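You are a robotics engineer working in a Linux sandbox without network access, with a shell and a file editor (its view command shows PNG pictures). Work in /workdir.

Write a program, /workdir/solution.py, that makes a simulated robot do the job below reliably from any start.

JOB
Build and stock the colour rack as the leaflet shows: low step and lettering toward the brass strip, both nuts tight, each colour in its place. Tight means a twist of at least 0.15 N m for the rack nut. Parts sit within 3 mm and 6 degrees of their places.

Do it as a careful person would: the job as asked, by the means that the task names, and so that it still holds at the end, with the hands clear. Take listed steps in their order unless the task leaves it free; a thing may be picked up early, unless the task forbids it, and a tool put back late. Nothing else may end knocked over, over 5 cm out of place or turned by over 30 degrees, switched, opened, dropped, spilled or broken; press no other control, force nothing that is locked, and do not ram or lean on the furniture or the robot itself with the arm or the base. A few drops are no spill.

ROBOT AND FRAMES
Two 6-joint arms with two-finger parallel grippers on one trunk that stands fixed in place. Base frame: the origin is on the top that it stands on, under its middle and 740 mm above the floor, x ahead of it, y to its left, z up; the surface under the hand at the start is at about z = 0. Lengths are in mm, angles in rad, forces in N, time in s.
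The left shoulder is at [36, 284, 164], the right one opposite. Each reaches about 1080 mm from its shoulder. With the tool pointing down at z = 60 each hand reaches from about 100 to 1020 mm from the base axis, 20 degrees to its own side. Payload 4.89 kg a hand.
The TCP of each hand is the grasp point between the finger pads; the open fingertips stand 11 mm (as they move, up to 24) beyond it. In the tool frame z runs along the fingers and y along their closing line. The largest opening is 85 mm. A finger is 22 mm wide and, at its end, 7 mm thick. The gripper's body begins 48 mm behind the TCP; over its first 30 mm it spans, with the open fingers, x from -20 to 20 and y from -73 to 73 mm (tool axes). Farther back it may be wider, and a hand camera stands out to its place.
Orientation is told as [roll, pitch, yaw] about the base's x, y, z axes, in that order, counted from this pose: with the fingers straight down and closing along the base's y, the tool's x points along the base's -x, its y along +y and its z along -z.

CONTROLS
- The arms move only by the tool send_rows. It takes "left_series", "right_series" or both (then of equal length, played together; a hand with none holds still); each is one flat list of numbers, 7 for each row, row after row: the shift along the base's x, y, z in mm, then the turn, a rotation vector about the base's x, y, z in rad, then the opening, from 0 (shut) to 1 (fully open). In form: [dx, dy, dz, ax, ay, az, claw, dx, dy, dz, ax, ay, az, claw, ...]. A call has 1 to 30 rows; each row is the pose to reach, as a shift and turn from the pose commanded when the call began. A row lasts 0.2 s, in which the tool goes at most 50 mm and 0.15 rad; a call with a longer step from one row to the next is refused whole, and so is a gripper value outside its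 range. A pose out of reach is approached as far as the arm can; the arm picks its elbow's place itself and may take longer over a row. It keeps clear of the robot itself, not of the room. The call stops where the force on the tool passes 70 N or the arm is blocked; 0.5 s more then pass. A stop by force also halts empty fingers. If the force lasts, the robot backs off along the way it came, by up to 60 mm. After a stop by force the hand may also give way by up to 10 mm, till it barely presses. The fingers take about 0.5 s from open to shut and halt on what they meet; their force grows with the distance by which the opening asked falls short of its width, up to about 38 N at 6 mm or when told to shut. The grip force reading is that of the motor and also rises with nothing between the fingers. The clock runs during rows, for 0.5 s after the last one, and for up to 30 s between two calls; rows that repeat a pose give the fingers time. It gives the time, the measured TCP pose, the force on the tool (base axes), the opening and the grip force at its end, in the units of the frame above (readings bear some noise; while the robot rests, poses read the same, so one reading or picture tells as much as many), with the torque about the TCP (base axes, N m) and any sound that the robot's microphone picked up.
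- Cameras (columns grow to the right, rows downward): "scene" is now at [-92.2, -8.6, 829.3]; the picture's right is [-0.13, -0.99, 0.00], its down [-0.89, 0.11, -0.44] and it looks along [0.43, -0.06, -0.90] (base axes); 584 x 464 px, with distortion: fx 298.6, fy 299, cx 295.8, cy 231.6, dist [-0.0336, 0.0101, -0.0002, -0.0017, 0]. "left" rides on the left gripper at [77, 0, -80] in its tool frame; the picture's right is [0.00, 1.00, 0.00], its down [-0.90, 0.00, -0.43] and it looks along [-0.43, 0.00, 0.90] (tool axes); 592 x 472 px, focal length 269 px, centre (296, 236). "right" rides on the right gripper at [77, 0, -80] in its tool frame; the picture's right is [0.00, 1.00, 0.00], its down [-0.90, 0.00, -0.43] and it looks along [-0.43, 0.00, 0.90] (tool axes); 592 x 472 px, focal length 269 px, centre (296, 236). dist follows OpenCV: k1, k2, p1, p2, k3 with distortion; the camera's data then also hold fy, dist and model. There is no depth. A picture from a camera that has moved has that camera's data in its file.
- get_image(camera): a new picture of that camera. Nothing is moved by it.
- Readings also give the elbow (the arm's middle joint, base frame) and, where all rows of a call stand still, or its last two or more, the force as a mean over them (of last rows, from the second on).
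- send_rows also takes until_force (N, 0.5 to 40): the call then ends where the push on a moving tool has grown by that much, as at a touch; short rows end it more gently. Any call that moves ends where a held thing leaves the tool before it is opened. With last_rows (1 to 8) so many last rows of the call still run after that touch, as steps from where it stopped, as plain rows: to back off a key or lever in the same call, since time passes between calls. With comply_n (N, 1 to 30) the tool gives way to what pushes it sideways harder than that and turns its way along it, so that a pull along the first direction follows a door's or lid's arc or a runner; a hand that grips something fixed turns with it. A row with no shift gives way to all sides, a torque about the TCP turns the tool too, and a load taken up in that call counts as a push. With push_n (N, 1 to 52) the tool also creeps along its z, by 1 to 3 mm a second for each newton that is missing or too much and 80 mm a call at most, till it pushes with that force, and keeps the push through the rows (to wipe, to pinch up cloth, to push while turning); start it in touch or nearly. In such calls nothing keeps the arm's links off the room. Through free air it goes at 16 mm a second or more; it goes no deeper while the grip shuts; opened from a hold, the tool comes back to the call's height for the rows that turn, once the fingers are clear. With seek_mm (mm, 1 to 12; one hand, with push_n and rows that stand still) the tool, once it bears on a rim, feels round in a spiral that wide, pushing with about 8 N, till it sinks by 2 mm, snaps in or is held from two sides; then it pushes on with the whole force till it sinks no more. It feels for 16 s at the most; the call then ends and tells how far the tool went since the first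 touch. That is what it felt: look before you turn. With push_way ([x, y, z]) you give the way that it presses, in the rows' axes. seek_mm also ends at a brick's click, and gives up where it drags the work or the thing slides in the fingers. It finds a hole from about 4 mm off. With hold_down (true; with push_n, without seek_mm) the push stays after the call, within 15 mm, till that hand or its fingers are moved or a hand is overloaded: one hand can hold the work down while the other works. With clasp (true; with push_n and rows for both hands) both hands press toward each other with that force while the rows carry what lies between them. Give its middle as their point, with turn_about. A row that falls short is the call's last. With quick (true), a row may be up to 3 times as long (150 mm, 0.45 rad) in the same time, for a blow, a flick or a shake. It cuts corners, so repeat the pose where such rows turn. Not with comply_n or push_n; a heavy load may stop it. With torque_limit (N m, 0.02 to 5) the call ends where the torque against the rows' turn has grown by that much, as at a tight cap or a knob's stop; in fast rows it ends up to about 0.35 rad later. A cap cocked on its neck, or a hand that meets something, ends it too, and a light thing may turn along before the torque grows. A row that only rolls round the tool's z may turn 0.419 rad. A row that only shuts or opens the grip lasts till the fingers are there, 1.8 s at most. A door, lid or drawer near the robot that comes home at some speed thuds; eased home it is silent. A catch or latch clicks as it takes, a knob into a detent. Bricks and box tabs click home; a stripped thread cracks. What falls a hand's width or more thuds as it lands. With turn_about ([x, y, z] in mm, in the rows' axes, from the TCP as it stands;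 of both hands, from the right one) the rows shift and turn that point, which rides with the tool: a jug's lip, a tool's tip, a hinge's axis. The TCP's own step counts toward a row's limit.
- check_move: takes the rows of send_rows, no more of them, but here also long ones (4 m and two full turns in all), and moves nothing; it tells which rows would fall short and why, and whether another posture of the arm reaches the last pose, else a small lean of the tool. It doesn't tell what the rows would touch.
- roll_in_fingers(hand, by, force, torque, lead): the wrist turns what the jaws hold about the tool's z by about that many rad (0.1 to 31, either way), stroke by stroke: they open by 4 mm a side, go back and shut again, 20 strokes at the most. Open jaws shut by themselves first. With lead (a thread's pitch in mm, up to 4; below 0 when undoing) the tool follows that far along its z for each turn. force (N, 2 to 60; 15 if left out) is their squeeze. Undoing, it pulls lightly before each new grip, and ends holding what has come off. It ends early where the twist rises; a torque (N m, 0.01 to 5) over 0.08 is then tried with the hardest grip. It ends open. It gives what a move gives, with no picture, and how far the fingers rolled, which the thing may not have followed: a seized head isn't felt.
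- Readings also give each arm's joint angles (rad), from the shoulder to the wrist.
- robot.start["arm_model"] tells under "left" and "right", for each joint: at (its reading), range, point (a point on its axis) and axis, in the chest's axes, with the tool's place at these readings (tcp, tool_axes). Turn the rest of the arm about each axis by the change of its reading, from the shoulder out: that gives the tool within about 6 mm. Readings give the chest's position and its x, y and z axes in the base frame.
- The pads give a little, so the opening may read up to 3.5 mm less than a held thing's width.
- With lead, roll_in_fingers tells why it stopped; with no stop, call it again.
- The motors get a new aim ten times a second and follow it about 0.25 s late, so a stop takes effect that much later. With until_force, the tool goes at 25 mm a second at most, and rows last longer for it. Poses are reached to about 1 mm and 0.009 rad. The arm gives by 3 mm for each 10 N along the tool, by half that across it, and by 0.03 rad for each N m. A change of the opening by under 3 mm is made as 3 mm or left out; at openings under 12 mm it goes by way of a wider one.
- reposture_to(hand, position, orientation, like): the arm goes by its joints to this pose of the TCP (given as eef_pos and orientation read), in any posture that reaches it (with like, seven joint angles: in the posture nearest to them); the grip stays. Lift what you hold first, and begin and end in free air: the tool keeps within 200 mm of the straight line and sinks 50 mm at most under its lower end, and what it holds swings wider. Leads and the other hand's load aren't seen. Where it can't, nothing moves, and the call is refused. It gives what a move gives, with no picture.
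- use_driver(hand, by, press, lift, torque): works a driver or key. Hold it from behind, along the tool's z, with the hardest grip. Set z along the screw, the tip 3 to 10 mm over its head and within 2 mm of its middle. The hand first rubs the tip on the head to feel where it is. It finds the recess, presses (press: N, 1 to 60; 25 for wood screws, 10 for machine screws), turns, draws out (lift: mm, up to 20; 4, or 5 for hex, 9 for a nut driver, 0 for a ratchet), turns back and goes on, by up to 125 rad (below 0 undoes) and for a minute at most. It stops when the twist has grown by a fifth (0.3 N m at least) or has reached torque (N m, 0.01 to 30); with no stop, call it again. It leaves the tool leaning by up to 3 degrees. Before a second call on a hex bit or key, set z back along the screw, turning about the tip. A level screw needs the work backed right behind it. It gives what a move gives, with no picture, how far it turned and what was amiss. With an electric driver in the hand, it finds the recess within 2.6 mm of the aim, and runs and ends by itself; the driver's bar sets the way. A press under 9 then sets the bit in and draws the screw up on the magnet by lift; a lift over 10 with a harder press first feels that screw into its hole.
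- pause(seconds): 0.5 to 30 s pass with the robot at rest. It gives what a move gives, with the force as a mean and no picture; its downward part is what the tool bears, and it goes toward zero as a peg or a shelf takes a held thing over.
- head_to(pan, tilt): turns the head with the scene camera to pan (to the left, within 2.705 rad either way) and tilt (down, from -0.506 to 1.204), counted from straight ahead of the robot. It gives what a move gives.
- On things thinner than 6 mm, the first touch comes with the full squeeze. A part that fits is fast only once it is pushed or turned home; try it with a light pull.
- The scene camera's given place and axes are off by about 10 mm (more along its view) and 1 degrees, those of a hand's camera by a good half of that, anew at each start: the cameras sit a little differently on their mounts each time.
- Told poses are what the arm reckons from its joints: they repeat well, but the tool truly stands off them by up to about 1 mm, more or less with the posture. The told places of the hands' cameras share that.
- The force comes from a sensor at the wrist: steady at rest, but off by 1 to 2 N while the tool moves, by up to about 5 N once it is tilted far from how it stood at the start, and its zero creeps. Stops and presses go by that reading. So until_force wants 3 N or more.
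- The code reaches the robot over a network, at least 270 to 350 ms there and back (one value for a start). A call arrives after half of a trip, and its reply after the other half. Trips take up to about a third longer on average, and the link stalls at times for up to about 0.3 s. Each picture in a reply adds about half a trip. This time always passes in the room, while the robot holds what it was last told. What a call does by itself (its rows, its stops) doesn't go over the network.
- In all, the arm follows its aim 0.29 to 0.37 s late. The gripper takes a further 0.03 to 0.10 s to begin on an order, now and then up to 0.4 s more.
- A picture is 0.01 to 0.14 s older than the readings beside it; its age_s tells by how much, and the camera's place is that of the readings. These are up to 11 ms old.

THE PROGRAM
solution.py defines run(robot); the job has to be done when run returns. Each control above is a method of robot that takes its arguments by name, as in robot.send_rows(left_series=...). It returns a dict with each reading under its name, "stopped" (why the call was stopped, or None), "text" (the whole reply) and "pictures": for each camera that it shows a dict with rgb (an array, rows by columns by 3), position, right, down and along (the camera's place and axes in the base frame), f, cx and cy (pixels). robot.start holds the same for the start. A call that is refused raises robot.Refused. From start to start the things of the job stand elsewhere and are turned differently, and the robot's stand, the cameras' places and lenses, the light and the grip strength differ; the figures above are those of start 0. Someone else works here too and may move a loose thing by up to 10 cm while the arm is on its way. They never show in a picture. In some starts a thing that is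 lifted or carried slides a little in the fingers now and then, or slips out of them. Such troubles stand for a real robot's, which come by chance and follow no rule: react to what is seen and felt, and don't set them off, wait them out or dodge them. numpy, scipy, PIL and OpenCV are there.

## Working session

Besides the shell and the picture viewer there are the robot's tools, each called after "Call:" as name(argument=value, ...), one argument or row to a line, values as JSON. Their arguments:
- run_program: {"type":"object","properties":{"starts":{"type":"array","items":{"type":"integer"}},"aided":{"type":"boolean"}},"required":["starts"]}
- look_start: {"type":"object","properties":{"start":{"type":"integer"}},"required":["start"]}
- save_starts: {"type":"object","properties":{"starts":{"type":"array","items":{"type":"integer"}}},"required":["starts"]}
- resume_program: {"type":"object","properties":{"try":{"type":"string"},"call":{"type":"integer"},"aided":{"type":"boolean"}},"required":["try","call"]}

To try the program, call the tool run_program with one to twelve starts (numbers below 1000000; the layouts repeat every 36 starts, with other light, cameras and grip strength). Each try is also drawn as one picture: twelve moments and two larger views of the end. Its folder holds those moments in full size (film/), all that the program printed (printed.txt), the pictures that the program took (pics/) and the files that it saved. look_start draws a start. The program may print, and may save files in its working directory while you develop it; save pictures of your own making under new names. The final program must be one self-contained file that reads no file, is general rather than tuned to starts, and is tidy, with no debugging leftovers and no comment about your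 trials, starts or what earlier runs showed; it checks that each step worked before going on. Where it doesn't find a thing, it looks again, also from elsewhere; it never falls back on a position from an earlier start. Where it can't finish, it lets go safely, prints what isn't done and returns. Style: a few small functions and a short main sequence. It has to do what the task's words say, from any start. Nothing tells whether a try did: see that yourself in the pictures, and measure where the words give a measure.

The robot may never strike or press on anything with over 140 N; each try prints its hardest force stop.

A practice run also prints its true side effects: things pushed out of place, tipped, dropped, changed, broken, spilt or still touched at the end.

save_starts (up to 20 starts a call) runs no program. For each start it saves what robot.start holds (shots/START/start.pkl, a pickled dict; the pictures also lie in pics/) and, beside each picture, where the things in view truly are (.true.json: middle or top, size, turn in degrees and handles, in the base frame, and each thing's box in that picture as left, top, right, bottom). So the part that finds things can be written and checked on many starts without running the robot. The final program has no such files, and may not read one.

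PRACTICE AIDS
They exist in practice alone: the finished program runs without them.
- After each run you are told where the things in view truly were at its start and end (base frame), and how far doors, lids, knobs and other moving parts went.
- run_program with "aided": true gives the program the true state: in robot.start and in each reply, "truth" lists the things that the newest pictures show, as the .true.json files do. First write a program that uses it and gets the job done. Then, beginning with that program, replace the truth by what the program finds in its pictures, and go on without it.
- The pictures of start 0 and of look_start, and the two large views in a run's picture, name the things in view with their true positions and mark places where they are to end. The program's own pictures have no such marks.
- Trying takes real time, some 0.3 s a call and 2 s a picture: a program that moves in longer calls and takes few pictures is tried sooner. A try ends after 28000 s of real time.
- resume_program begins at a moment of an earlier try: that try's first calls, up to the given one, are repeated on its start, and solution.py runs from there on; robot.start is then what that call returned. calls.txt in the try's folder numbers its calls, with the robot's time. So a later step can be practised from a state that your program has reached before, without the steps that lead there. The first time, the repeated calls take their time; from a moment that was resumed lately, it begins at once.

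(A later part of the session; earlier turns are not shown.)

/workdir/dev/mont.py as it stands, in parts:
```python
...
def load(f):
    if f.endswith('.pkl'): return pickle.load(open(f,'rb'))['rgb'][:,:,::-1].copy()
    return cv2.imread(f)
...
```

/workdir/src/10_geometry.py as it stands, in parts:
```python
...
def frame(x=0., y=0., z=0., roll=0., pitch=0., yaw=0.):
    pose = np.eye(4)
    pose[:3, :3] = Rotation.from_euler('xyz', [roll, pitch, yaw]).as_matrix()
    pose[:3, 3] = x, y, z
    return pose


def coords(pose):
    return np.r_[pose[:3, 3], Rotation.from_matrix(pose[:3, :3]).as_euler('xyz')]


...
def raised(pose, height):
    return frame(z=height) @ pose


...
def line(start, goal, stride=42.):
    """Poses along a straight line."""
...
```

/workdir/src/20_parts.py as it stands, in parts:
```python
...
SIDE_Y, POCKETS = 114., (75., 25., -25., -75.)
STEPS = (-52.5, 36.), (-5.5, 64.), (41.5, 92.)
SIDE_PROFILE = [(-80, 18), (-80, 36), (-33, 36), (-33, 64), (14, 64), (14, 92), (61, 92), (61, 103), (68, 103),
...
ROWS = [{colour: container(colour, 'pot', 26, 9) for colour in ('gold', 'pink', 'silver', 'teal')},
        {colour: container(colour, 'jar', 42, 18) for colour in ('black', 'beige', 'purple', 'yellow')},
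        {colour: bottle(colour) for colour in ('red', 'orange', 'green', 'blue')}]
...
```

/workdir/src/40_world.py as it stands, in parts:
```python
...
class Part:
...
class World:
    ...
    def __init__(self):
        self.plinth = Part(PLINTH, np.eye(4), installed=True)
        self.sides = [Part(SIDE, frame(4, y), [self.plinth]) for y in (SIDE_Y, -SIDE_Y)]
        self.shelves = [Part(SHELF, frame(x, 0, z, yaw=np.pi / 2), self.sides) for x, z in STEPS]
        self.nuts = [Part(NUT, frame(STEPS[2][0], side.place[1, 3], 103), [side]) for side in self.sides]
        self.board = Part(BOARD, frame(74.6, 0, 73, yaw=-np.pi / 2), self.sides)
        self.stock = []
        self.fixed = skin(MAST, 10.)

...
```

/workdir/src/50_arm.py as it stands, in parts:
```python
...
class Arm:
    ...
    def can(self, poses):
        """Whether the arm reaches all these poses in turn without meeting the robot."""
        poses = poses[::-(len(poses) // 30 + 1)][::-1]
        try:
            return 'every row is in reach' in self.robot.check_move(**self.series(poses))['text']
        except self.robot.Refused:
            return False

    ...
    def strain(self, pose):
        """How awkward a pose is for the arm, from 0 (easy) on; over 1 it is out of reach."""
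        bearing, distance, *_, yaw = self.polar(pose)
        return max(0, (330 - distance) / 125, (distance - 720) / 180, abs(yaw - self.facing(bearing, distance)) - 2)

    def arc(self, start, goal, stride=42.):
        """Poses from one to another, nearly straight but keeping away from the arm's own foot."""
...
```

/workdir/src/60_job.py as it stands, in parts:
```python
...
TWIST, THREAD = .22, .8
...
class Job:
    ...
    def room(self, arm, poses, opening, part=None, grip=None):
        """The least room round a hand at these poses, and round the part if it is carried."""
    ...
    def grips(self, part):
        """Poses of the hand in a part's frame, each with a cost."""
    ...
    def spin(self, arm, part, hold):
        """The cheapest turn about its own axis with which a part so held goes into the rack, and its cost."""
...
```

```bash
cd /workdir; cat src/50_arm.py src/60_job.py
```

```text
# ---------------------------------------------------------------- moving

WRIST_HEIGHT, WRIST_OFFSET = 242., 134.
FOOT = np.vstack([ring(76, z) for z in range(0, 240, 15)])
SHOULDER = skin([((-62, 62), (0, 205), (100, 230))], 15.)


class Arm:
    """One arm with its hand and camera. `pose` is where the hand is, `aim` where it was last told to be."""

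    def __init__(self, robot, name):
        self.robot, self.name, self.side = robot, name, 1 if name == 'left' else -1
        self.base = np.add(robot.start['arm_model'][name]['point'][0], robot.start['chest position'])[:2]
        self.mount_error, self.frame_error, self.bias = np.eye(4), np.eye(4), np.zeros(3)
        self.reply, self.claw = robot.start, 1.
        self.aim = self.pose
        self.load = self.grip = None

    @property
    def pose(self):
        position = self.reply[self.name + '_eef_pos'] + self.bias
        return self.frame_error @ frame(*position, *self.reply[self.name + '_orientation'])

    @property
    def opening(self):
        return self.reply[self.name + '_opening']

    @property
    def parking(self):
        return self.from_polar(self.side * 2.5, 380, 560, 0, 0, self.side * 2.)

    def shift_frame(self, shift):
        self.frame_error, self.aim = shift @ self.frame_error, shift @ self.aim

    def look(self):
        view = View(self.robot.get_image(camera=self.name)['pictures'][self.name], self)
        offset = view.hand[:3, 3] - self.pose[:3, 3]
        self.bias += inv(self.frame_error)[:3, :3] @ offset
        self.aim = frame(*offset) @ self.aim
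        return view

    def series(self, poses):
        rows, turn = [], np.zeros(3)
        for pose in poses:
            short = Rotation.from_matrix(pose[:3, :3] @ self.aim[:3, :3].T).as_rotvec()
            turn = min((short, short - 2 * np.pi * unit(short)), key=lambda way: np.linalg.norm(way - turn))
            rows += [*(pose[:3, 3] - self.aim[:3, 3]), *turn, self.claw]
        return {self.name + '_series': [float(value) for value in rows]}

    def can(self, poses):
        """Whether the arm reaches all these poses in turn without meeting the robot."""
        poses = poses[::-(len(poses) // 30 + 1)][::-1]
        try:
            return 'every row is in reach' in self.robot.check_move(**self.series(poses))['text']
        except self.robot.Refused:
            return False

    def send(self, poses, **options):
        """Run through closely spaced poses. Gives the reason if the robot stopped early."""
        for first in range(0, len(poses), 30):
            part = poses[first:first + 30]
            self.reply = self.robot.send_rows(**self.series(part), **options)
            error = coords(inv(part[-1]) @ self.pose)
            on_course = abs(error[:3]).max() < 1.5 and abs(error[3:]).max() < .015 and not self.reply['stopped']
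            self.aim = part[-1] @ frame(*error / 2) if on_course else self.pose
            if self.reply['stopped']:
                return self.reply['stopped']

    def follow(self, poses, **options):
        """Run through poses in free air."""
        stopped = self.send(poses + poses[-1:], **options)
        if stopped or np.linalg.norm(self.pose[:3, 3] - poses[-1][:3, 3]) > 5:
            raise Trouble(f'the {self.name} hand did not arrive: {stopped or "out of reach"}')

    def go(self, goal, stride=42., **options):
        self.follow(line(self.aim, goal, stride), **options)

    def set_opening(self, width):
        self.claw = float(np.clip(width / 85, 0, 1))
        self.send([self.aim])

    def polar(self, pose):
        """The wrist's bearing, distance and height from the arm's foot, then the hand's roll, pitch and yaw, the
        yaw counted so that it lies within the last joint's range."""
        x, y, z = apply(pose, (0, 0, WRIST_HEIGHT)) - np.r_[self.base, 0]
        bearing, distance, (roll, pitch, yaw) = np.arctan2(y, x), np.hypot(x, y), coords(pose)[3:]
        facing = self.facing(bearing, distance)
        return np.array([bearing, distance, z, roll, pitch, facing + wrap(yaw - facing)])

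    def facing(self, bearing, distance):
        """The way that the shoulder turns the arm."""
        return bearing + self.side * np.arcsin(min(1, WRIST_OFFSET / distance))

    def from_polar(self, bearing, distance, z, roll, pitch, yaw):
        x, y = self.base + distance * np.array([np.cos(bearing), np.sin(bearing)])
        return frame(x, y, z, roll, pitch, yaw) @ frame(z=-WRIST_HEIGHT)

    def shoulder(self, pose):
        """Points on the shoulder while the hand is at a pose."""
        return apply(frame(*self.base, yaw=self.facing(*self.polar(pose)[:2])), SHOULDER * (1, -self.side, 1))

    def strain(self, pose):
        """How awkward a pose is for the arm, from 0 (easy) on; over 1 it is out of reach."""
        bearing, distance, *_, yaw = self.polar(pose)
        return max(0, (330 - distance) / 125, (distance - 720) / 180, abs(yaw - self.facing(bearing, distance)) - 2)

    def arc(self, start, goal, stride=42.):
        """Poses from one to another, nearly straight but keeping away from the arm's own foot."""
        a, b = self.polar(start), self.polar(goal)
        ends = [end[1] * np.exp(1j * end[0]) for end in (a, b)]
        for count in range(int(max(abs(b[YAW] - a[YAW]) / .14, gap(start, goal) / stride)) + 1, 300):
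            steps = np.linspace(a, b, count + 1)
            steps[:, 1] = np.maximum(abs(np.linspace(*ends, count + 1)), min(a[1], b[1], 380))
            poses = [self.from_polar(*step) for step in steps]
            if all(np.linalg.norm(q[:3, 3] - p[:3, 3]) <= stride and np.trace(p[:3, :3].T @ q[:3, :3]) > 2.982
                   for p, q in zip(poses, poses[1:])):
                return poses[1:]

    def detours(self, start, goal):
        """Ways between two poses: the direct one first, then some that turn the hand farther from the foot."""
        yield self.arc(start, goal)
        a, b = self.polar(start), self.polar(goal)
        for distance in (450, 560):
            stops = [start] + [self.from_polar(end[0], distance, *end[2:]) for end in (a, b) if end[1] < distance]
            if len(stops) > 1:
                yield [pose for p, q in zip(stops, stops[1:] + [goal]) for pose in self.arc(p, q)]


def sight(target, yaw, tilt, distance):
    """The hand's pose from which its camera sees a point in the free part of its picture, along a ray that
    heads toward yaw and is tilted from the vertical."""
    ray = frame(*target, pitch=-tilt, yaw=yaw)
    return ray @ frame(z=distance, pitch=.16) @ frame(*-MOUNT[:3, 3])


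# ---------------------------------------------------------------- the job

SURVEY = [((170, -320), -2.2, .45), ((150, 100), -1.57, .15), ((500, 330), 0, .3), ((320, 540), 0, 0)]
CALIBRATION = [(0, 1.3, .25, 320), (50, 0, .1, 260), (0, 0, .65, 260), (-50, 0, .1, 260), (0, -1.3, .25, 320)]
TWIST, THREAD = .22, .8


class Lost(Trouble):
    """A part is not where it was last seen."""


class Job:
    def __init__(self, robot):
        self.robot, self.world = robot, World()
        self.arms = [Arm(robot, name) for name in ('right', 'left')]

    # -- getting about

    def other(self, arm):
        return self.arms[arm is self.arms[0]]

    def room(self, arm, poses, opening, part=None, grip=None):
        """The least room round a hand at these poses, and round the part if it is carried."""
        points, other = self.world.obstacles(but=part), self.other(arm)
        robot = np.vstack([FOOT + (*arm.base, 0), FOOT + (*other.base, 0), other.shoulder(other.aim)])
        least = min(clearance(hand_boxes(opening), pose, points) for pose in poses)
        if grip is None:
            return least
        return min(least, *(clearance(part.kind.boxes, pose @ grip, np.vstack([points, robot, arm.shoulder(pose)]))
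                            for pose in poses))

    def route(self, arm, goal, lowest=0.):
        """The lowest way to a pose that keeps clear of everything, or None."""
        start, tries = arm.aim, 0
        for height in np.arange(max(start[2, 3], goal[2, 3], lowest), 460, 30):
            a, b = (raised(pose, height - pose[2, 3]) for pose in (start, goal))
            for way in arm.detours(a, b):
                needed = min(18, self.room(arm, [a, b], arm.opening, arm.load, arm.grip) - 1)
                if needed > 3 and self.room(arm, way, arm.opening, arm.load, arm.grip) >= needed:
                    poses = line(start, a) + way + line(b, goal)
                    if arm.can(poses):
                        return poses
                    tries += 1
            if tries > 5:
                break

    def travel(self, arm, goal, lowest=0.):
        poses = self.route(arm, goal, lowest)
        if poses is None:
            raise Trouble(f'the {arm.name} hand has no free way')
        arm.follow(poses)

    def park(self, arm):
        if gap(arm.aim, arm.parking) > 20:
            self.travel(arm, arm.parking)

    def look_from(self, arm, poses, lowest=0.):
        """Views from those of the poses that the arm can get to."""
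        for pose in poses:
            way = self.room(arm, [pose], arm.opening) > 15 and self.route(arm, pose, lowest)
            if way:
                arm.follow(way)
                yield arm.look()

    # -- finding things

    def overlook(self, arm):
        poses = [sight((x, y * arm.side, 0), yaw * arm.side, tilt, 430) for (x, y), yaw, tilt in SURVEY]
        return [view.hide_hand() for view in self.look_from(arm, poses, 300)]

    def find_plinth(self, arm):
        for view in self.look_from(arm, [sight((400, y, 0), 0, .2, 430) for y in (-80, -330, 170)], 300):
            pose = spot_plinth(view, frame(400, view.camera[1, 3]), (280, 400), .5)
            if agreement([view], plinth_edges, pose) > .6:
                return level(pose)
        raise Trouble('the plinth was not found')

    def calibrate(self, arm):
        """Fit the arm's camera, and the arm itself, to the plinth. Gives the views taken."""
        plinth = self.world.plinth
        for _ in range(2):
            seen = self.find_plinth(arm)
            poses = [sight(apply(seen, (0, y * arm.side, 18)), heading(seen) + yaw * arm.side, tilt, distance)
                     for y, yaw, tilt, distance in CALIBRATION]
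            views = list(self.look_from(arm, poses[:1], 300)) + list(self.look_from(arm, poses[1:]))
            seen = calibrate(arm, views, seen)
            if len(views) > 2 and agreement(views, plinth_edges, seen) > .6:
                if plinth.pose is not None and gap(plinth.pose, seen) < 6:
                    arm.shift_frame(level(plinth.pose) @ inv(level(seen)))
                plinth.pose = arm.frame_error @ seen
                return [view.hide_hand() for view in views]
        raise Trouble(f'the {arm.name} camera could not be calibrated')

    def read_leaflet(self, arm):
        rack, views = self.world.plinth.pose, []
        poses = [sight(apply(rack, (150, y, 40)), heading(rack), .75, 280) for y in (-10, 60, -90, 140)]
        for view in self.look_from(arm, poses):
            views.append(view.hide_hand())
            if len(views) > 1 and self.world.read_leaflet(views):
                return views
        raise Trouble('the leaflet could not be read')

    def survey(self):
        views = []
        for arm in self.arms:
            self.park(self.other(arm))
            views += self.calibrate(arm)
            if not self.world.stock:
                views += self.read_leaflet(arm)
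            views += self.overlook(arm)
        for part in sorted(self.world.parts, key=lambda part: part.kind is NUT):
            self.world.find(views, part)

    def look_for(self, part, arm):
        """Find a part again: round its last place first, then all over the table."""
        views = []
        self.park(self.other(arm))
        if part.pose is not None:
            spot = (*part.pose[:2, 3], 20)
            ahead = np.arctan2(*(spot[:2] - arm.base)[::-1])
            for view in self.look_from(arm, [sight(spot, ahead + turn, .4, 330) for turn in (0, 1.1, -1.1)]):
                views.append(view.hide_hand())
                if len(views) > 1 and self.world.find(views, part, part.pose, (190, 190), .2):
                    return
        for arm in (arm, self.other(arm)):
            self.park(self.other(arm))
            views += self.overlook(arm)
            if self.world.find(views, part):
                return
        part.pose = None
        raise Trouble('it was not found')

    # -- taking a part

    def grips(self, part):
        """Poses of the hand in a part's frame, each with a cost."""
        kind = part.kind
        leans = {SIDE: (0,), BOARD: (0,), NUT: (0, .25, -.25, .45, -.45)}.get(kind, (0, .25, -.25, .45, -.45, .65))
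        for yaw, lean in product(np.arange(0, 6.28, np.pi / (8 if kind.round else 1)), leans):
            height = kind.grip[1] + 11 * np.sin(abs(lean)) + 6 * np.cos(lean)
            yield (frame(kind.grip[0], 0, height, pitch=-lean, yaw=yaw) @ frame(z=tip_depth(kind.width) - 6),
                   6 * abs(lean) + (kind is SIDE and yaw > 1))

    def spin(self, arm, part, hold):
        """The cheapest turn about its own axis with which a part so held goes into the rack, and its cost."""
        kind, target, options = part.kind, self.world.target(part), [(np.inf, None)]
        turns = (0, .8, -.8, 1.6, -1.6, np.pi) if kind.round else (0, np.pi) if kind is SHELF else (heading(hold),)
        for turn in turns:
            goal = target @ frame(yaw=turn - heading(hold)) @ hold
            cost = arm.strain(goal) + kind.round * abs(turn)
            if arm.strain(goal) < 1 and cost < min(options)[0] and self.room(
                    arm, [goal, raised(goal, 25)], kind.width + 9, part) > 2.5:
                options.append((cost, turn - heading(hold)))
        return min(options)

    def plan(self, part):
        """Choose the arm, its hold on the part and the part's turn in the rack, and bring the hand over it."""
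        kind, options = part.kind, []
        for arm in self.arms:
            spins = {}
            for hold, cost in self.grips(part):
                grasp = part.pose @ hold
                if arm.strain(grasp) < 1:
                    key = round(coords(hold)[PITCH], 2), kind.round or heading(hold)
                    if key not in spins:
                        spins[key] = [*self.spin(arm, part, hold), heading(hold)]
                    extra, turn, yaw = spins[key]
                    if turn is not None:
                        cost += (extra + arm.strain(grasp) + .7 * (gap(arm.aim, arm.parking) < 20)
                                 + .15 * abs(wrap(heading(grasp) - heading(self.world.plinth.pose))))
                        options.append((cost, arm, hold, turn + yaw - heading(hold)))
        options.sort(key=lambda option: option[0])
        for needed in (7, 2):
            for _, arm, hold, turn in options:
                grasp, goal = part.pose @ hold, self.world.target(part) @ frame(yaw=turn) @ hold
                over = raised(grasp, self.over(part) + 70)
                if self.room(arm, line(over, grasp, 30), kind.width + 17, part) < needed:
                    continue
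                self.park(self.other(arm))
                if arm.can(arm.arc(arm.aim, raised(over, 60)) + [over, grasp, over] + arm.arc(
                        raised(over, 60), raised(goal, 120)) + [goal]):
                    way = self.route(arm, over)
                    if way:
                        arm.claw = (kind.width + 17) / 85
                        arm.follow(way)
                        return arm, hold, turn
        raise Trouble('it is out of reach')

    @staticmethod
    def over(part):
        """How far above its grip the fingertips clear a part."""
        return part.kind.top - part.kind.grip[1] + 10

    def pick(self, arm, part, hold):
        """Home in on a part, grip it and lift it."""
        kind = part.kind
        for height in (self.over(part), self.over(part) - 6):
            view, expected = arm.look().hide_hand(), part.pose
            if self.world.fit_loose([view], part, (9, 4, 2)) < .4 or gap(part.pose, expected) > 8:
                part.pose = expected
                raise Lost('it is not where it was seen')
            arm.go(raised(level(part.pose, kind.rest) @ hold, height))
        arm.go(level(part.pose, kind.rest) @ hold, 5., until_force=6)
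        arm.set_opening(kind.width - 9)
        if abs(arm.opening - kind.width + 1.5) > 3.5:
            raise Trouble(f'the fingers closed to {arm.opening:.0f} mm')
        arm.load, arm.grip = part, inv(hold)
        arm.go(raised(arm.aim, 28), 8.)

    # -- putting it in

    def witness(self, arm, part):
        """A view of a held plate's face from the other hand."""
        other = self.other(arm)
        middle = apply(arm.aim @ arm.grip, (0, 0, 45))
        ahead = np.arctan2(*(middle[:2] - other.base)[::-1])
        yaws = [heading(arm.aim) + side + turn for side in (-np.pi / 2, np.pi / 2) for turn in (0, -.4, .4)]
        poses = [sight(middle, yaw, tilt, distance) for tilt, distance in ((.9, 290), (.7, 330))
                 for yaw in sorted(yaws, key=lambda yaw: abs(wrap(yaw - ahead)) + 2 * abs(np.cos(yaw - heading(arm.aim))))]
        if np.linalg.norm(other.aim[:3, 3] - middle) < 260:
            return other.look().hide_hand()
        for view in self.look_from(other, [pose for pose in poses if other.strain(pose) < 1]):
            return view.hide_hand()

    def measure(self, arm, part):
        """See how the part sits in the fingers and where the rack stands."""
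        world, kind = self.world, part.kind
        part.pose = arm.aim @ arm.grip
        second = kind in (SIDE, BOARD) and self.witness(arm, part)
        view = arm.look().hide_hand()
        part.pose = view.hand @ arm.grip
        if second:
            world.fit_rack([second])
            held = world.fit([second], [part], (5, .5, 5, 0, .06, 0), view.hand, (12, 6, 3, 2))
            by_rack = inv(world.plinth.pose) @ part.pose
        else:
            held = world.fit([view], [part], (3, .3, 2, 0, .03, .004 * (not kind.round)), view.hand, (12, 6, 3, 2))
        if world.fit_rack([view]) < .3:
            raise Trouble('the rack is not where it was seen')
        if part in world.stock:
            world.fit([view], part.supports, (.5, .5, .3, 0, 0, .004), reaches=(2, 2))
        if second:
            seen = coords(inv(view.hand @ arm.grip) @ world.plinth.pose @ by_rack)
            part.pose = view.hand @ arm.grip @ frame(seen[X], 0, seen[Z], pitch=seen[PITCH])
        if held < .3:
            raise Trouble('it is not seen in the fingers')
        arm.grip = inv(view.hand) @ part.pose

    def align(self, arm, part, turn, height):
        """Hold the part square over its place. Gives the hand's pose with the part seated."""
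        target = self.world.target(part) @ frame(yaw=turn)
        goal = target @ inv(arm.grip)
        for _ in range(4):
            error = abs(coords(inv(goal) @ arm.pose)[3:]).max()
            if error < (.02 if part.kind.round else .0035):
                break
            if error < .015:
                arm.go(raised(goal, height) @ frame(yaw=.025))
            arm.go(raised(goal, height))
        hand = arm.pose
        shift = target[:3, 3] - (hand @ arm.grip)[:3, 3] + hand[:3, 3] - arm.aim[:3, 3]
        return frame(*shift) @ arm.aim

    def lower(self, arm, part, goal):
        """Let the part down until it bears on something. Gives how far it then is above its place."""
        near = raised(goal, part.kind.entry + 3.5)
        arm.go(near)
        arm.send(line(near, raised(goal, -2.5), 1.6), until_force=4)
        return arm.pose[2, 3] - goal[2, 3]

    def insert(self, arm, part, turn):
        kind = part.kind
        height = kind.entry + (14 if kind.round else 30)
        self.travel(arm, raised(self.world.target(part) @ frame(yaw=turn) @ inv(arm.grip), height))
        for attempt in range(3):
            self.measure(arm, part)
            goal = self.align(arm, part, turn, height)
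            short = self.lower(arm, part, goal)
            if kind is NUT:
                return self.tighten(arm, goal)
            if short > 2.5 and attempt:
                arm.send([arm.aim] * 3, push_n=10, seek_mm=4, push_way=[0, 0, -1])
                short = arm.pose[2, 3] - goal[2, 3]
            if short <= 2.5:
                arm.send([raised(arm.aim, -2)] * 2)
                return
            arm.go(raised(arm.aim, height - short), 10.)
        raise Trouble('it does not go in')

    def tighten(self, arm, goal):
        for _ in range(8):
            arm.reply = self.robot.roll_in_fingers(hand=arm.name, by=25, force=20, torque=TWIST, lead=THREAD)
            arm.aim, arm.load, arm.grip = arm.pose, None, None
            if arm.reply['stopped'] or arm.pose[2, 3] < goal[2, 3] - 1:
                return

    def release(self, arm, part):
        """Open the fingers and draw them up."""
        arm.load = arm.grip = None
        arm.set_opening(part.kind.width + 9)
        arm.go(raised(arm.aim, self.over(part) + 10), 15.)

    def inspect(self, arm, part):
        """Check by sight that a part sits in its place, and note how the rack stands now."""
        world, kind = self.world, part.kind
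        part.pose = world.target(part)
        views = [arm.look().hide_hand()]
        if not kind.round:
            self.park(self.other(arm))
            arm.claw = 1.
            rack = world.plinth.pose
            pose = sight(apply(rack, (10, 0, 60 + 50 * (kind is BOARD))), heading(rack), .45, 290)
            views = [view.hide_hand() for view in self.look_from(arm, [pose])] or views
        world.fit_rack(views)
        part.pose = world.target(part)
        agree = world.fit(views, [part], (2, 2, 1, .01, .01, .02 * (not kind.round)), reaches=(4, 2))
        off = np.linalg.norm(apply(part.pose, kind.points) - apply(world.target(part), kind.points), axis=1).max()
        if agree < .35 or off > 3:
            raise Trouble('it does not sit in its place')
        part.installed = True
        for built in () if kind.round else world.rack[1:]:
            if not built.kind.round:
                built.pose = world.plinth.pose @ level(inv(world.plinth.pose) @ built.pose, built.place[2, 3])
                world.fit(views, [built], (1, 1, 0, 0, 0, .01), reaches=(2, 2))

    def install(self, part):
        arm, trouble = max(self.arms, key=lambda arm: gap(arm.aim, arm.parking)), None
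        for _ in range(4):
            try:
                if part.pose is None or trouble:
                    self.look_for(part, arm)
                arm, hold, turn = self.plan(part)
                self.pick(arm, part, hold)
                self.insert(arm, part, turn)
                self.release(arm, part)
                return self.inspect(arm, part)
            except Lost as error:
                trouble = error
        raise trouble


def run(robot):
    job = Job(robot)
    try:
        job.survey()
        for part in job.world.parts:
            job.install(part)
    except Trouble as trouble:
        print('Not done:', trouble)
```

```bash
cd /workdir; cat dev/trace.py dev/build.sh dev/off.py; tail -3 runs/011_start3/log.txt
```

```text
# ======== dev tracing (not part of the solution)
import functools, pickle, sys, os, time as _time
np.set_printoptions(precision=2, suppress=True, linewidth=200)
_S = {'n': 0, 'clock': 0}
def _log(*a): print('[%d %.0fs]' % (_S['n'], _S['clock']), *a, flush=True)
class _Robot:
    def __init__(s, r): s._r = r; s.start = r.start; s.Refused = r.Refused
    def __getattr__(s, name):
        def call(**k):
            _S['n'] += 1
            rep = getattr(s._r, name)(**k); _S['clock'] = rep.get('clock', _S['clock'])
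            opts = {a: b for a, b in k.items() if 'series' not in a}
            if name == 'check_move':
                if 'every row is in reach' not in rep['text']: _log('   no:', rep['text'][:110].replace('\n', ' '))
            elif name != 'get_image':
                t = rep['text']; extra = [x for x in rep if x not in s.start and x not in ('stopped', 'text', 'pictures') and not x.startswith(('left_', 'right_'))]
                h = k.get('hand') or ('left' if 'left_series' in k else 'right')
                if rep['stopped'] or 'seek_mm' in k or name != 'send_rows' or extra:
                    _log('  ', name, opts, 'z %.1f' % rep[h + '_eef_pos'][2], 'F', rep[h + '_wrist_force'], 'open', rep[h + '_opening'], (rep['stopped'] or '')[:130], {x: rep[x] for x in extra},
                         ' | '.join(l for l in t.split('\n') if not l.startswith(('left_', 'right_', 'clock', 'chest', 'head')))[:500] if name != 'send_rows' or 'seek_mm' in k else '')
            return rep
        return call
def _wrap(cls, name, before=None, after=None):
    f = getattr(cls, name)
    @functools.wraps(f)
    def g(self, *a, **k):
        m = before(self, *a, **k) if before else None
        try: r = f(self, *a, **k)
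        except Trouble as t:
            if not hasattr(t, 'told'): t.told = 1; _log('!!', name, t)
            raise
        if after: after(self, m, r, *a, **k)
        return r
    setattr(cls, name, g)
def _fit_after(w, before, r, views, parts, slack, about=None, reaches=None):
    caller = sys._getframe(2).f_code.co_name
    if caller == 'fit_loose' and sys._getframe(3).f_code.co_name == 'find': return
    d = coords(inv(before) @ parts[0].pose)
    _log('   fit', caller, parts[0].kind.name, views[0].arm.name, 'agree %.2f' % r, d[:3], (d[3:] * 1000).round())
    ref = parts[0].pose; im = _draw(views[0], w.shape(parts, ref), ref)
    cv2.imwrite('f%04d_%s_%s.jpg' % (_S['n'], caller, parts[0].kind.name.replace(' ', '_')), im, [1, 88])
def _draw(view, shape, pose):
    im = np.clip(view.rgb * 150, 0, 255).astype(np.uint8)[:, :, ::-1].copy()
    im = cv2.resize(im, None, fx=2, fy=2, interpolation=cv2.INTER_CUBIC)
    m = match(view, shape, pose, 2); px = view.project(apply(pose, m[0])); e = misfit(view, m, pose)
    for p, ok, er in zip(px, m[3], e):
        cv2.circle(im, tuple(np.round(((p + .5) * 2 - .5) * 16).astype(int)), 22, (0, 255, 0) if ok and abs(er) < 1 else (0, 0, 255), -1, cv2.LINE_AA, 4)
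    return im[::-1, ::-1]
_wrap(World, 'fit', lambda w, views, parts, *a, **k: parts[0].pose, _fit_after)
_wrap(World, 'find', None, lambda w, m, r, views, part, *a: (not r or a) and _log('find', part.kind.name, r, part.pose is not None and coords(part.pose)))
_wrap(Job, 'survey', None, lambda j, m, r: _log('survey', *['%s(%d,%d)' % (p.kind.name.split()[0], *p.pose[:2, 3]) for p in j.world.known]))
def _save(j, part):
    w = j.world; i = w.parts.index(part); _log('==== part', i, part.kind.name)
    st = {'fixed': w.fixed, 'poses': [(p.kind.name, p.place, p.pose, p.installed) for p in [w.plinth] + w.parts], 'n': _S['n'],
          'arms': [{k: getattr(a, k) for k in ('mount_error', 'frame_error', 'bias', 'claw', 'aim')} for a in j.arms]}
    pickle.dump(st, open('state%02d.pkl' % i, 'wb'))
_wrap(Job, 'install', _save)
_wrap(Job, 'plan', None, lambda j, m, r, part: _log(' plan', r[0].name, 'hand', coords(part.pose @ r[1]), 'turn %.2f' % r[2]))
_wrap(Job, 'pick', None, lambda j, m, r, arm, *a: _log(' picked, opening', arm.opening, 'F', arm.reply[arm.name + '_wrist_force']))
_wrap(Job, 'lower', None, lambda j, m, r, arm, *a: _log(' lower: short %.1f' % r, 'F', arm.reply[arm.name + '_wrist_force']))
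_wrap(Job, 'inspect', None, lambda j, m, r, arm, part: _log(' seated', coords(inv(j.world.plinth.pose @ part.place) @ part.pose) * [1, 1, 1, 100, 100, 100]))
for _n in ('insert', 'look_for', 'measure', 'travel'): _wrap(Job, _n)
_real_print = print
_OUT = open('log.txt', 'w')
def _log(*a): _real_print('[%d %.0fs]' % (_S['n'], _S['clock']), *a, file=_OUT, flush=True)
_run = run
RESUME = LAST = None
def run(robot):
    robot = _Robot(robot)
    if RESUME:
        st = pickle.loads(RESUME); _S['n'] = st['n']
        def survey(j):
            w = j.world; w.fixed = st['fixed']; kinds = {k.name: (k, s) for r, s in zip(ROWS, w.shelves) for k in r.values()}
            w.stock = [Part(kinds[n][0], pl, [kinds[n][1]]) for n, pl, _, _ in st['poses'][9:]]
            for p, (n, pl, pose, inst) in zip([w.plinth] + w.parts, st['poses']): p.pose, p.installed = pose, inst
            for a, d in zip(j.arms, st['arms']): a.__dict__.update(d)
        Job.survey = survey
    inst = Job.install
    def install(j, part):
        if part.installed: return
        if LAST is not None and j.world.parts.index(part) > LAST: raise Trouble('dev stop')
        return inst(j, part)
    Job.install = install
    _run(robot)
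#!/bin/bash
# dev/build.sh [LAST part index] [state pkl]   -> traced solution.py ; dev/build.sh final -> clean
cd /workdir
if [ "$1" = final ]; then cat src/*.py > solution.py; exit; fi
cat src/*.py dev/trace.py > solution.py
[ -n "$1" ] && [ "$1" != - ] && echo "LAST = $1" >> solution.py
[ -n "$2" ] && python3 -c "
import pickle,zlib,base64,numpy as np
st=pickle.load(open('$2','rb')); st['fixed']=st['fixed'].astype(np.float16).astype(np.float32); import sys; print('resume at call',st['n'],file=sys.stderr)
print('import zlib,base64; RESUME = zlib.decompress(base64.b64decode(%r))'%base64.b64encode(zlib.compress(pickle.dumps(st))))" >> solution.py
python3 -m py_compile solution.py
import sys,glob,pickle,time,os
sys.path.insert(0,'/workdir/dev')
for _f in sorted(glob.glob('/workdir/src/*.py')): exec(compile(open(_f).read(),_f,'exec'))
from mont import mont
np.set_printoptions(precision=3,suppress=True,linewidth=160)
class FakeArm:
    def __init__(s,name='left'): s.name=name; s.opening=85; s.frame_error=np.eye(4); s.mount_error=np.eye(4); s.load=None
def LV(path,arm): return View(pickle.load(open(path,'rb')),arm)
def draw(view,items=(),scale=2,reach=2,crop=None):
    im=np.clip(view.rgb*140,0,255).astype(np.uint8)[:,:,::-1].copy()
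    im[view.hidden>0]=im[view.hidden>0]//2+np.uint8([60,0,0])
    im=cv2.resize(im,None,fx=scale,fy=scale,interpolation=cv2.INTER_CUBIC); allp=[]
    for shape,pose in items:
        m=match(view,shape,pose,reach); px=view.project(apply(pose,m[0])); e=misfit(view,m,pose); allp.append(px)
        for p,ok,er in zip(px,m[3],e):
            cv2.circle(im,tuple(np.round(((p+.5)*scale-.5)*16).astype(int)),20,(0,255,0) if ok and abs(er)<1 else (0,0,255),-1,cv2.LINE_AA,4)
    if crop is not None and allp and len(np.vstack(allp)):
        a=np.vstack(allp); lo=np.maximum(a.min(0)-crop,0)*scale; hi=(a.max(0)+crop)*scale
        im=im[int(lo[1]):int(hi[1]),int(lo[0]):int(hi[0])]
    return im[::-1,::-1].copy()
def ogrid(view,pose,a0,a1,b0,b1,res=.125,step=10,plane='xz',off=0):
    g=np.stack(np.meshgrid(np.arange(a0,a1,res),np.arange(b1,b0,-res)),-1)
    pts=np.insert(g,{'xz':1,'xy':2,'yz':0}[plane],off,axis=2)
    uv=np.float32(view.project(apply(pose,pts.reshape(-1,3))).reshape(g.shape))
    im=cv2.remap(np.clip(view.rgb*150,0,255).astype(np.uint8),uv[...,0],uv[...,1],cv2.INTER_CUBIC)[:,:,::-1].copy()
    for a in np.arange(np.ceil(a0/step)*step,a1,step):
        u=int(round((a-a0)/res)); cv2.putText(im,'%d'%a,(u-10,12),0,0.38,(0,255,255))
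        for b in np.arange(np.ceil(b0/step)*step,b1,step):
            v=int(round((b1-b)/res)); cv2.drawMarker(im,(u,v),(0,255,0),0,5); cv2.putText(im,'%d'%b,(0,v+4),0,0.38,(0,255,255))
    return im
def survey(path):
    S=pickle.load(open(path,'rb')); arms={n:FakeArm(n) for n in('right','left')}
    V={k:View(p,arms[k.split('_')[0]]) for k,p in S.items() if '_' in k}
    cp=path.replace('survey.pkl','cal2.pkl')
    if not os.path.exists(cp):
        P=spot_plinth(V['right_E'],frame(400,-100),(280,450),.5); C={}
        for n in arms:
            W=[v for k,v in V.items() if k.startswith(n+'_c')]
            Q=calibrate(arms[n],W,P); C[n]=(arms[n].mount_error,Q,[round(agreement([w],plinth_edges,Q),2) for w in W])
        pickle.dump(C,open(cp,'wb'))
    C=pickle.load(open(cp,'rb'))
    for n in arms: arms[n].mount_error=C[n][0]; arms[n].C=C[n]
    arms['left'].frame_error=C['right'][1]@inv(C['left'][1])
    for v in V.values(): v.hide_hand()
    T={}
    for k,t in S.get('truth',{}).items():
        for th in t: T.setdefault(th['name'],{})[tuple(th['centre'])]=th
    return V,C['right'][1],{k:list(v.values()) for k,v in T.items()}
SURVEYS=sorted(glob.glob('/workdir/runs/010_start*/survey.pkl'))
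[148 290s]    fit fit_loose shelf right agree 0.92 [-0.34 -0.45  0.  ] [0. 0. 1.]
[149 292s]    send_rows {} z 58.7 F [0.2, -0.2, 0.0] open 61.2  {'right hand out of reach, approached as far as the arm can': "row 2 (row 2: the arm would meet the robot's body; short by 13.0 mm and 0.0 rad)", "right joints allow a turn about the tool's z of": [3.84, -2.269]} 
[149 292s] !! pick the right hand did not arrive: out of reach
```

View /workdir/runs/011_start3/film.png

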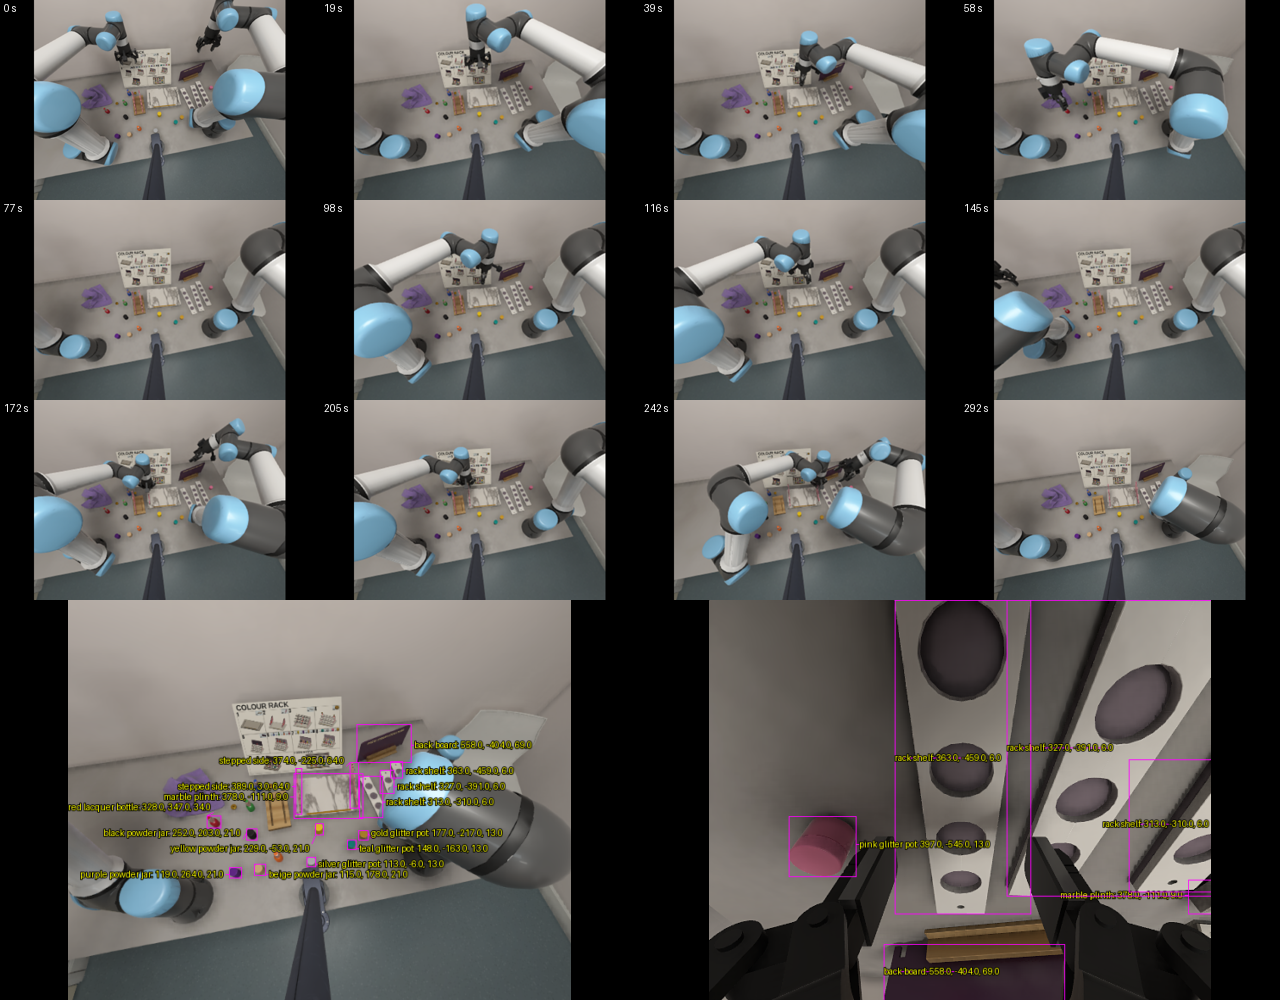

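```bash
cd /workdir; grep -o "stopped in row[^{]*" runs/011_start3/calls.txt | head -2; sed -n 140,152p runs/011_start3/calls.txt | cut -c1-300
cat > dev/fake.py <<'E'
exec(open('/workdir/dev/off.py').read())
class FakeRobot:
    class Refused(Exception): pass
    def __init__(s): s.start=pickle.load(open('/workdir/shots/3/start.pkl','rb'))
    def check_move(s,**k): return {'text':'every row is in reach'}
def load_state(path):
    st=pickle.load(open(path,'rb')); j=Job(FakeRobot()); w=j.world; w.fixed=st['fixed']
    kinds={k.name:(k,s) for r,s in zip(ROWS,w.shelves) for k in r.values()}
    w.stock=[Part(kinds[n][0],pl,[kinds[n][1]]) for n,pl,_,_ in st['poses'][9:]]
    for p,(n,pl,pose,inst) in zip([w.plinth]+w.parts,st['poses']): p.pose,p.installed=pose,inst
    for a,d in zip(j.arms,st['arms']): a.__dict__.update(d)
    return j
E
python3 - <<'E'
exec(open('dev/fake.py').read())
j=load_state('runs/011_start3/state02.pkl'); w=j.world; part=w.shelves[0]; print(coords(part.pose))
for arm in j.arms:
  for hold,cost in j.grips(part):
    g=part.pose@hold
    print(arm.name,coords(hold),round(cost,2),'strain %.2f'%arm.strain(g),j.spin(arm,part,hold),'room %.1f'%j.room(arm,line(raised(g,90),g,30),61,part))
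E
```

```text
140 265.5 s get_image
141 266.4 s check_move
142 273.5 s send_rows
143 280.5 s send_rows
144 280.8 s check_move
145 281.2 s check_move
146 288.4 s send_rows
147 289.8 s send_rows
148 290.1 s get_image
149 291.8 s send_rows
[ 363.873 -458.712    0.       0.       0.       0.059]
right [ 0.     0.    24.086  0.     0.     0.   ] 0 strain 0.19 (0, 0.0) room 0.7
right [-4.029  0.    26.115  0.    -0.25   0.   ] 1.5 strain 0.69 (0, 0.0) room 2.2
right [ 4.029  0.    26.115  0.     0.25   0.   ] 1.5 strain 0.00 (0, 0.0) room 0.9
right [-7.084  0.    26.652  0.    -0.45   0.   ] 2.7 strain 1.06 (np.float64(0.018255319604961642), 0.0) room 2.2
right [ 7.084  0.    26.652  0.     0.45   0.   ] 2.7 strain 0.00 (0, 0.0) room 0.9
right [-9.856  0.    26.199  0.    -0.65   0.   ] 3.9 strain 1.40 (np.float64(0.23599959442384216), 0.0) room 2.2
right [ 0.     0.    24.086  0.     0.     3.142] 0 strain 0.50 (0, -3.141592653589793) room 0.7
right [ 4.029 -0.    26.115  0.    -0.25   3.142] 1.5 strain 0.62 (0, -3.141592653589793) room 0.9
right [-4.029  0.    26.115  0.     0.25   3.142] 1.5 strain 0.69 (0, -3.141592653589793) room 2.2
right [ 7.084 -0.    26.652  0.    -0.45   3.142] 2.7 strain 0.68 (np.float64(0.018255319604961642), -3.141592653589793) room 0.9
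right [-7.084  0.    26.652  0.     0.45   3.142] 2.7 strain 1.06 (0, -3.141592653589793) room 2.2
right [ 9.856 -0.    26.199  0.    -0.65   3.142] 3.9 strain 0.72 (np.float64(0.23599959442384216), -3.141592653589793) room 0.7
left [ 0.     0.    24.086  0.     0.     0.   ] 0 strain 1.17 (0.0, 3.141592653589793) room 0.7
left [-4.029  0.    26.115  0.    -0.25   0.   ] 1.5 strain 1.08 (0.0, 3.141592653589793) room 2.2
left [ 4.029  0.    26.115  0.     0.25   0.   ] 1.5 strain 1.27 (0.0, 3.141592653589793) room 0.9
left [-7.084  0.    26.652  0.    -0.45   0.   ] 2.7 strain 1.03 (0.0, 3.141592653589793) room 2.2
left [ 7.084  0.    26.652  0.     0.45   0.   ] 2.7 strain 1.37 (0.0, 3.141592653589793) room 0.9
left [-9.856  0.    26.199  0.    -0.65   0.   ] 3.9 strain 1.00 (0.0, 3.141592653589793) room 2.2
left [ 0.     0.    24.086  0.     0.     3.142] 0 strain 1.17 (0.0, 0.0) room 0.7
left [ 4.029 -0.    26.115  0.    -0.25   3.142] 1.5 strain 1.27 (0.0, 0.0) room 0.9
left [-4.029  0.    26.115  0.     0.25   3.142] 1.5 strain 1.08 (0.0, 0.0) room 2.2
left [ 7.084 -0.    26.652  0.    -0.45   3.142] 2.7 strain 1.37 (0.0, 0.0) room 0.9
left [-7.084  0.    26.652  0.     0.45   3.142] 2.7 strain 1.03 (0.0, 0.0) room 2.2
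left [ 9.856 -0.    26.199  0.    -0.65   3.142] 3.9 strain 1.46 (0.0, 0.0) room 0.7
```

```bash
cd /workdir; python3 - <<'E'
import re
def sub(f,a,b,n=1):
    s=open(f).read(); assert a in s,(f,a); open(f,'w').write(s.replace(a,b) if n==0 else s.replace(a,b,n))
sub('src/20_parts.py',"STEPS = (-52.5, 36.), (-5.5, 64.), (41.5, 92.)","STEPS = (-52.5, 38.), (-5.5, 66.), (41.5, 94.)")
sub('src/40_world.py',"frame(4, y), [self.plinth]","frame(4, y, 2), [self.plinth]")
sub('src/40_world.py',"side.place[1, 3], 103)","side.place[1, 3], 105)")
sub('src/40_world.py',"frame(74.6, 0, 73,","frame(74.6, 0, 75,")
sub('src/50_arm.py','''    def can(self, poses):
        """Whether the arm reaches all these poses in turn without meeting the robot."""
        poses = poses[::-(len(poses) // 30 + 1)][::-1]
''','''    def can(self, *legs):
        """Whether the arm gets through these lists of poses without meeting the robot."""
        poses = [pose for leg in legs for pose in leg[::-(len(leg) * len(legs) // 28 + 1)][::-1]]
''')
sub('src/60_job.py','''                    poses = line(start, a) + way + line(b, goal)
                    if arm.can(poses):
                        return poses
''','''                    legs = line(start, a), way, line(b, goal)
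                    if arm.can(*legs):
                        return sum(legs, [])
''')
sub('src/60_job.py','''                if arm.can(arm.arc(arm.aim, raised(over, 60)) + [over, grasp, over] + arm.arc(
                        raised(over, 60), raised(goal, 120)) + [goal]):''','''                if arm.can(arm.arc(arm.aim, over), [raised(grasp, -4), over], arm.arc(over, raised(goal, 120)), [goal]):''')
sub('src/60_job.py','kind.width + 17','kind.width + SPREAD',0)
sub('src/60_job.py','TWIST, THREAD = .22, .8','SPREAD, TWIST, THREAD = 11., .22, .8')
sub('dev/trace.py',"and not x.startswith(('left_', 'right_'))]","and not x.startswith(('left_', 'right_')) and 'joints allow' not in x]")
sub('dev/trace.py',"if not l.startswith(('left_', 'right_', 'clock', 'chest', 'head')))","if not l.startswith(('left_', 'right_', 'clock', 'chest', 'head')) and 'joints allow' not in l)")
sub('dev/trace.py',"(rep['stopped'] or '')[:130]","(rep['stopped'] or '')[:90 if 'until_force' in k else 400]")
E
cat > dev/sub.py <<'E'
def sub(f,a,b,n=1):
    f='/workdir/'+f; s=open(f).read(); assert a in s,(f,a); open(f,'w').write(s.replace(a,b) if n==0 else s.replace(a,b,n))
E
dev/build.sh 7
```

```text
(no output)
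```

Call:
run_program(
  starts=[3],
)

```text
start 3: the program ran to its end; ended at 325 s after 201 calls; force stops 0; side effects: none; picture: runs/012_start3/film.png
truly, at the start (base frame, mm): marble plinth middle [378.0, -111.0, 9.0], turned -94.0 degrees; stepped side middle [344.0, 124.0, 62.0], turned -88.0 degrees; stepped side middle [346.0, 73.0, 62.0], turned -88.0 degrees; rack shelf middle [313.0, -310.0, 6.0], turned 8.0 degrees; rack shelf middle [327.0, -391.0, 6.0], turned -1.0 degrees; rack shelf middle [363.0, -459.0, 6.0], turned 3.0 degrees; back board middle [558.0, -404.0, 69.0], turned -74.0 degrees; gold glitter pot middle [177.0, -217.0, 13.0], turned 174.0 degrees; pink glitter pot middle [397.0, -545.0, 13.0], turned -24.0 degrees; silver glitter pot middle [113.0, -6.0, 13.0], turned 0.0 degrees; teal glitter pot middle [148.0, -163.0, 13.0], turned -18.0 degrees; black powder jar middle [252.0, 203.0, 21.0], turned 135.0 degrees; beige powder jar middle [115.0, 178.0, 21.0], turned -99.0 degrees; purple powder jar middle [119.0, 264.0, 21.0], turned -59.0 degrees; yellow powder jar middle [229.0, -53.0, 21.0], turned -146.0 degrees; red lacquer bottle middle [328.0, 347.0, 34.0], turned 161.0 degrees
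truly, at the end (base frame, mm): marble plinth middle [378.0, -111.0, 9.0], turned -94.0 degrees; stepped side middle [389.0, 2.0, 64.0], turned -94.0 degrees; stepped side middle [374.0, -226.0, 64.0], turned -94.0 degrees; rack shelf middle [313.0, -310.0, 6.0], turned 8.0 degrees; rack shelf middle [356.0, -398.0, 6.0], turned 0.0 degrees; rack shelf middle [363.0, -459.0, 6.0], turned 3.0 degrees; back board middle [558.0, -404.0, 69.0], turned -74.0 degrees; gold glitter pot middle [177.0, -217.0, 13.0], turned 174.0 degrees; pink glitter pot middle [397.0, -545.0, 13.0], turned -24.0 degrees; silver glitter pot middle [113.0, -6.0, 13.0], turned 0.0 degrees; teal glitter pot middle [148.0, -163.0, 13.0], turned -18.0 degrees; black powder jar middle [252.0, 203.0, 21.0], turned 135.0 degrees; beige powder jar middle [115.0, 178.0, 21.0], turned -99.0 degrees; purple powder jar middle [119.0, 264.0, 21.0], turned -59.0 degrees; yellow powder jar middle [229.0, -53.0, 21.0], turned -146.0 degrees; red lacquer bottle middle [328.0, 347.0, 34.0], turned 161.0 degrees
Not done: it is out of reach
```

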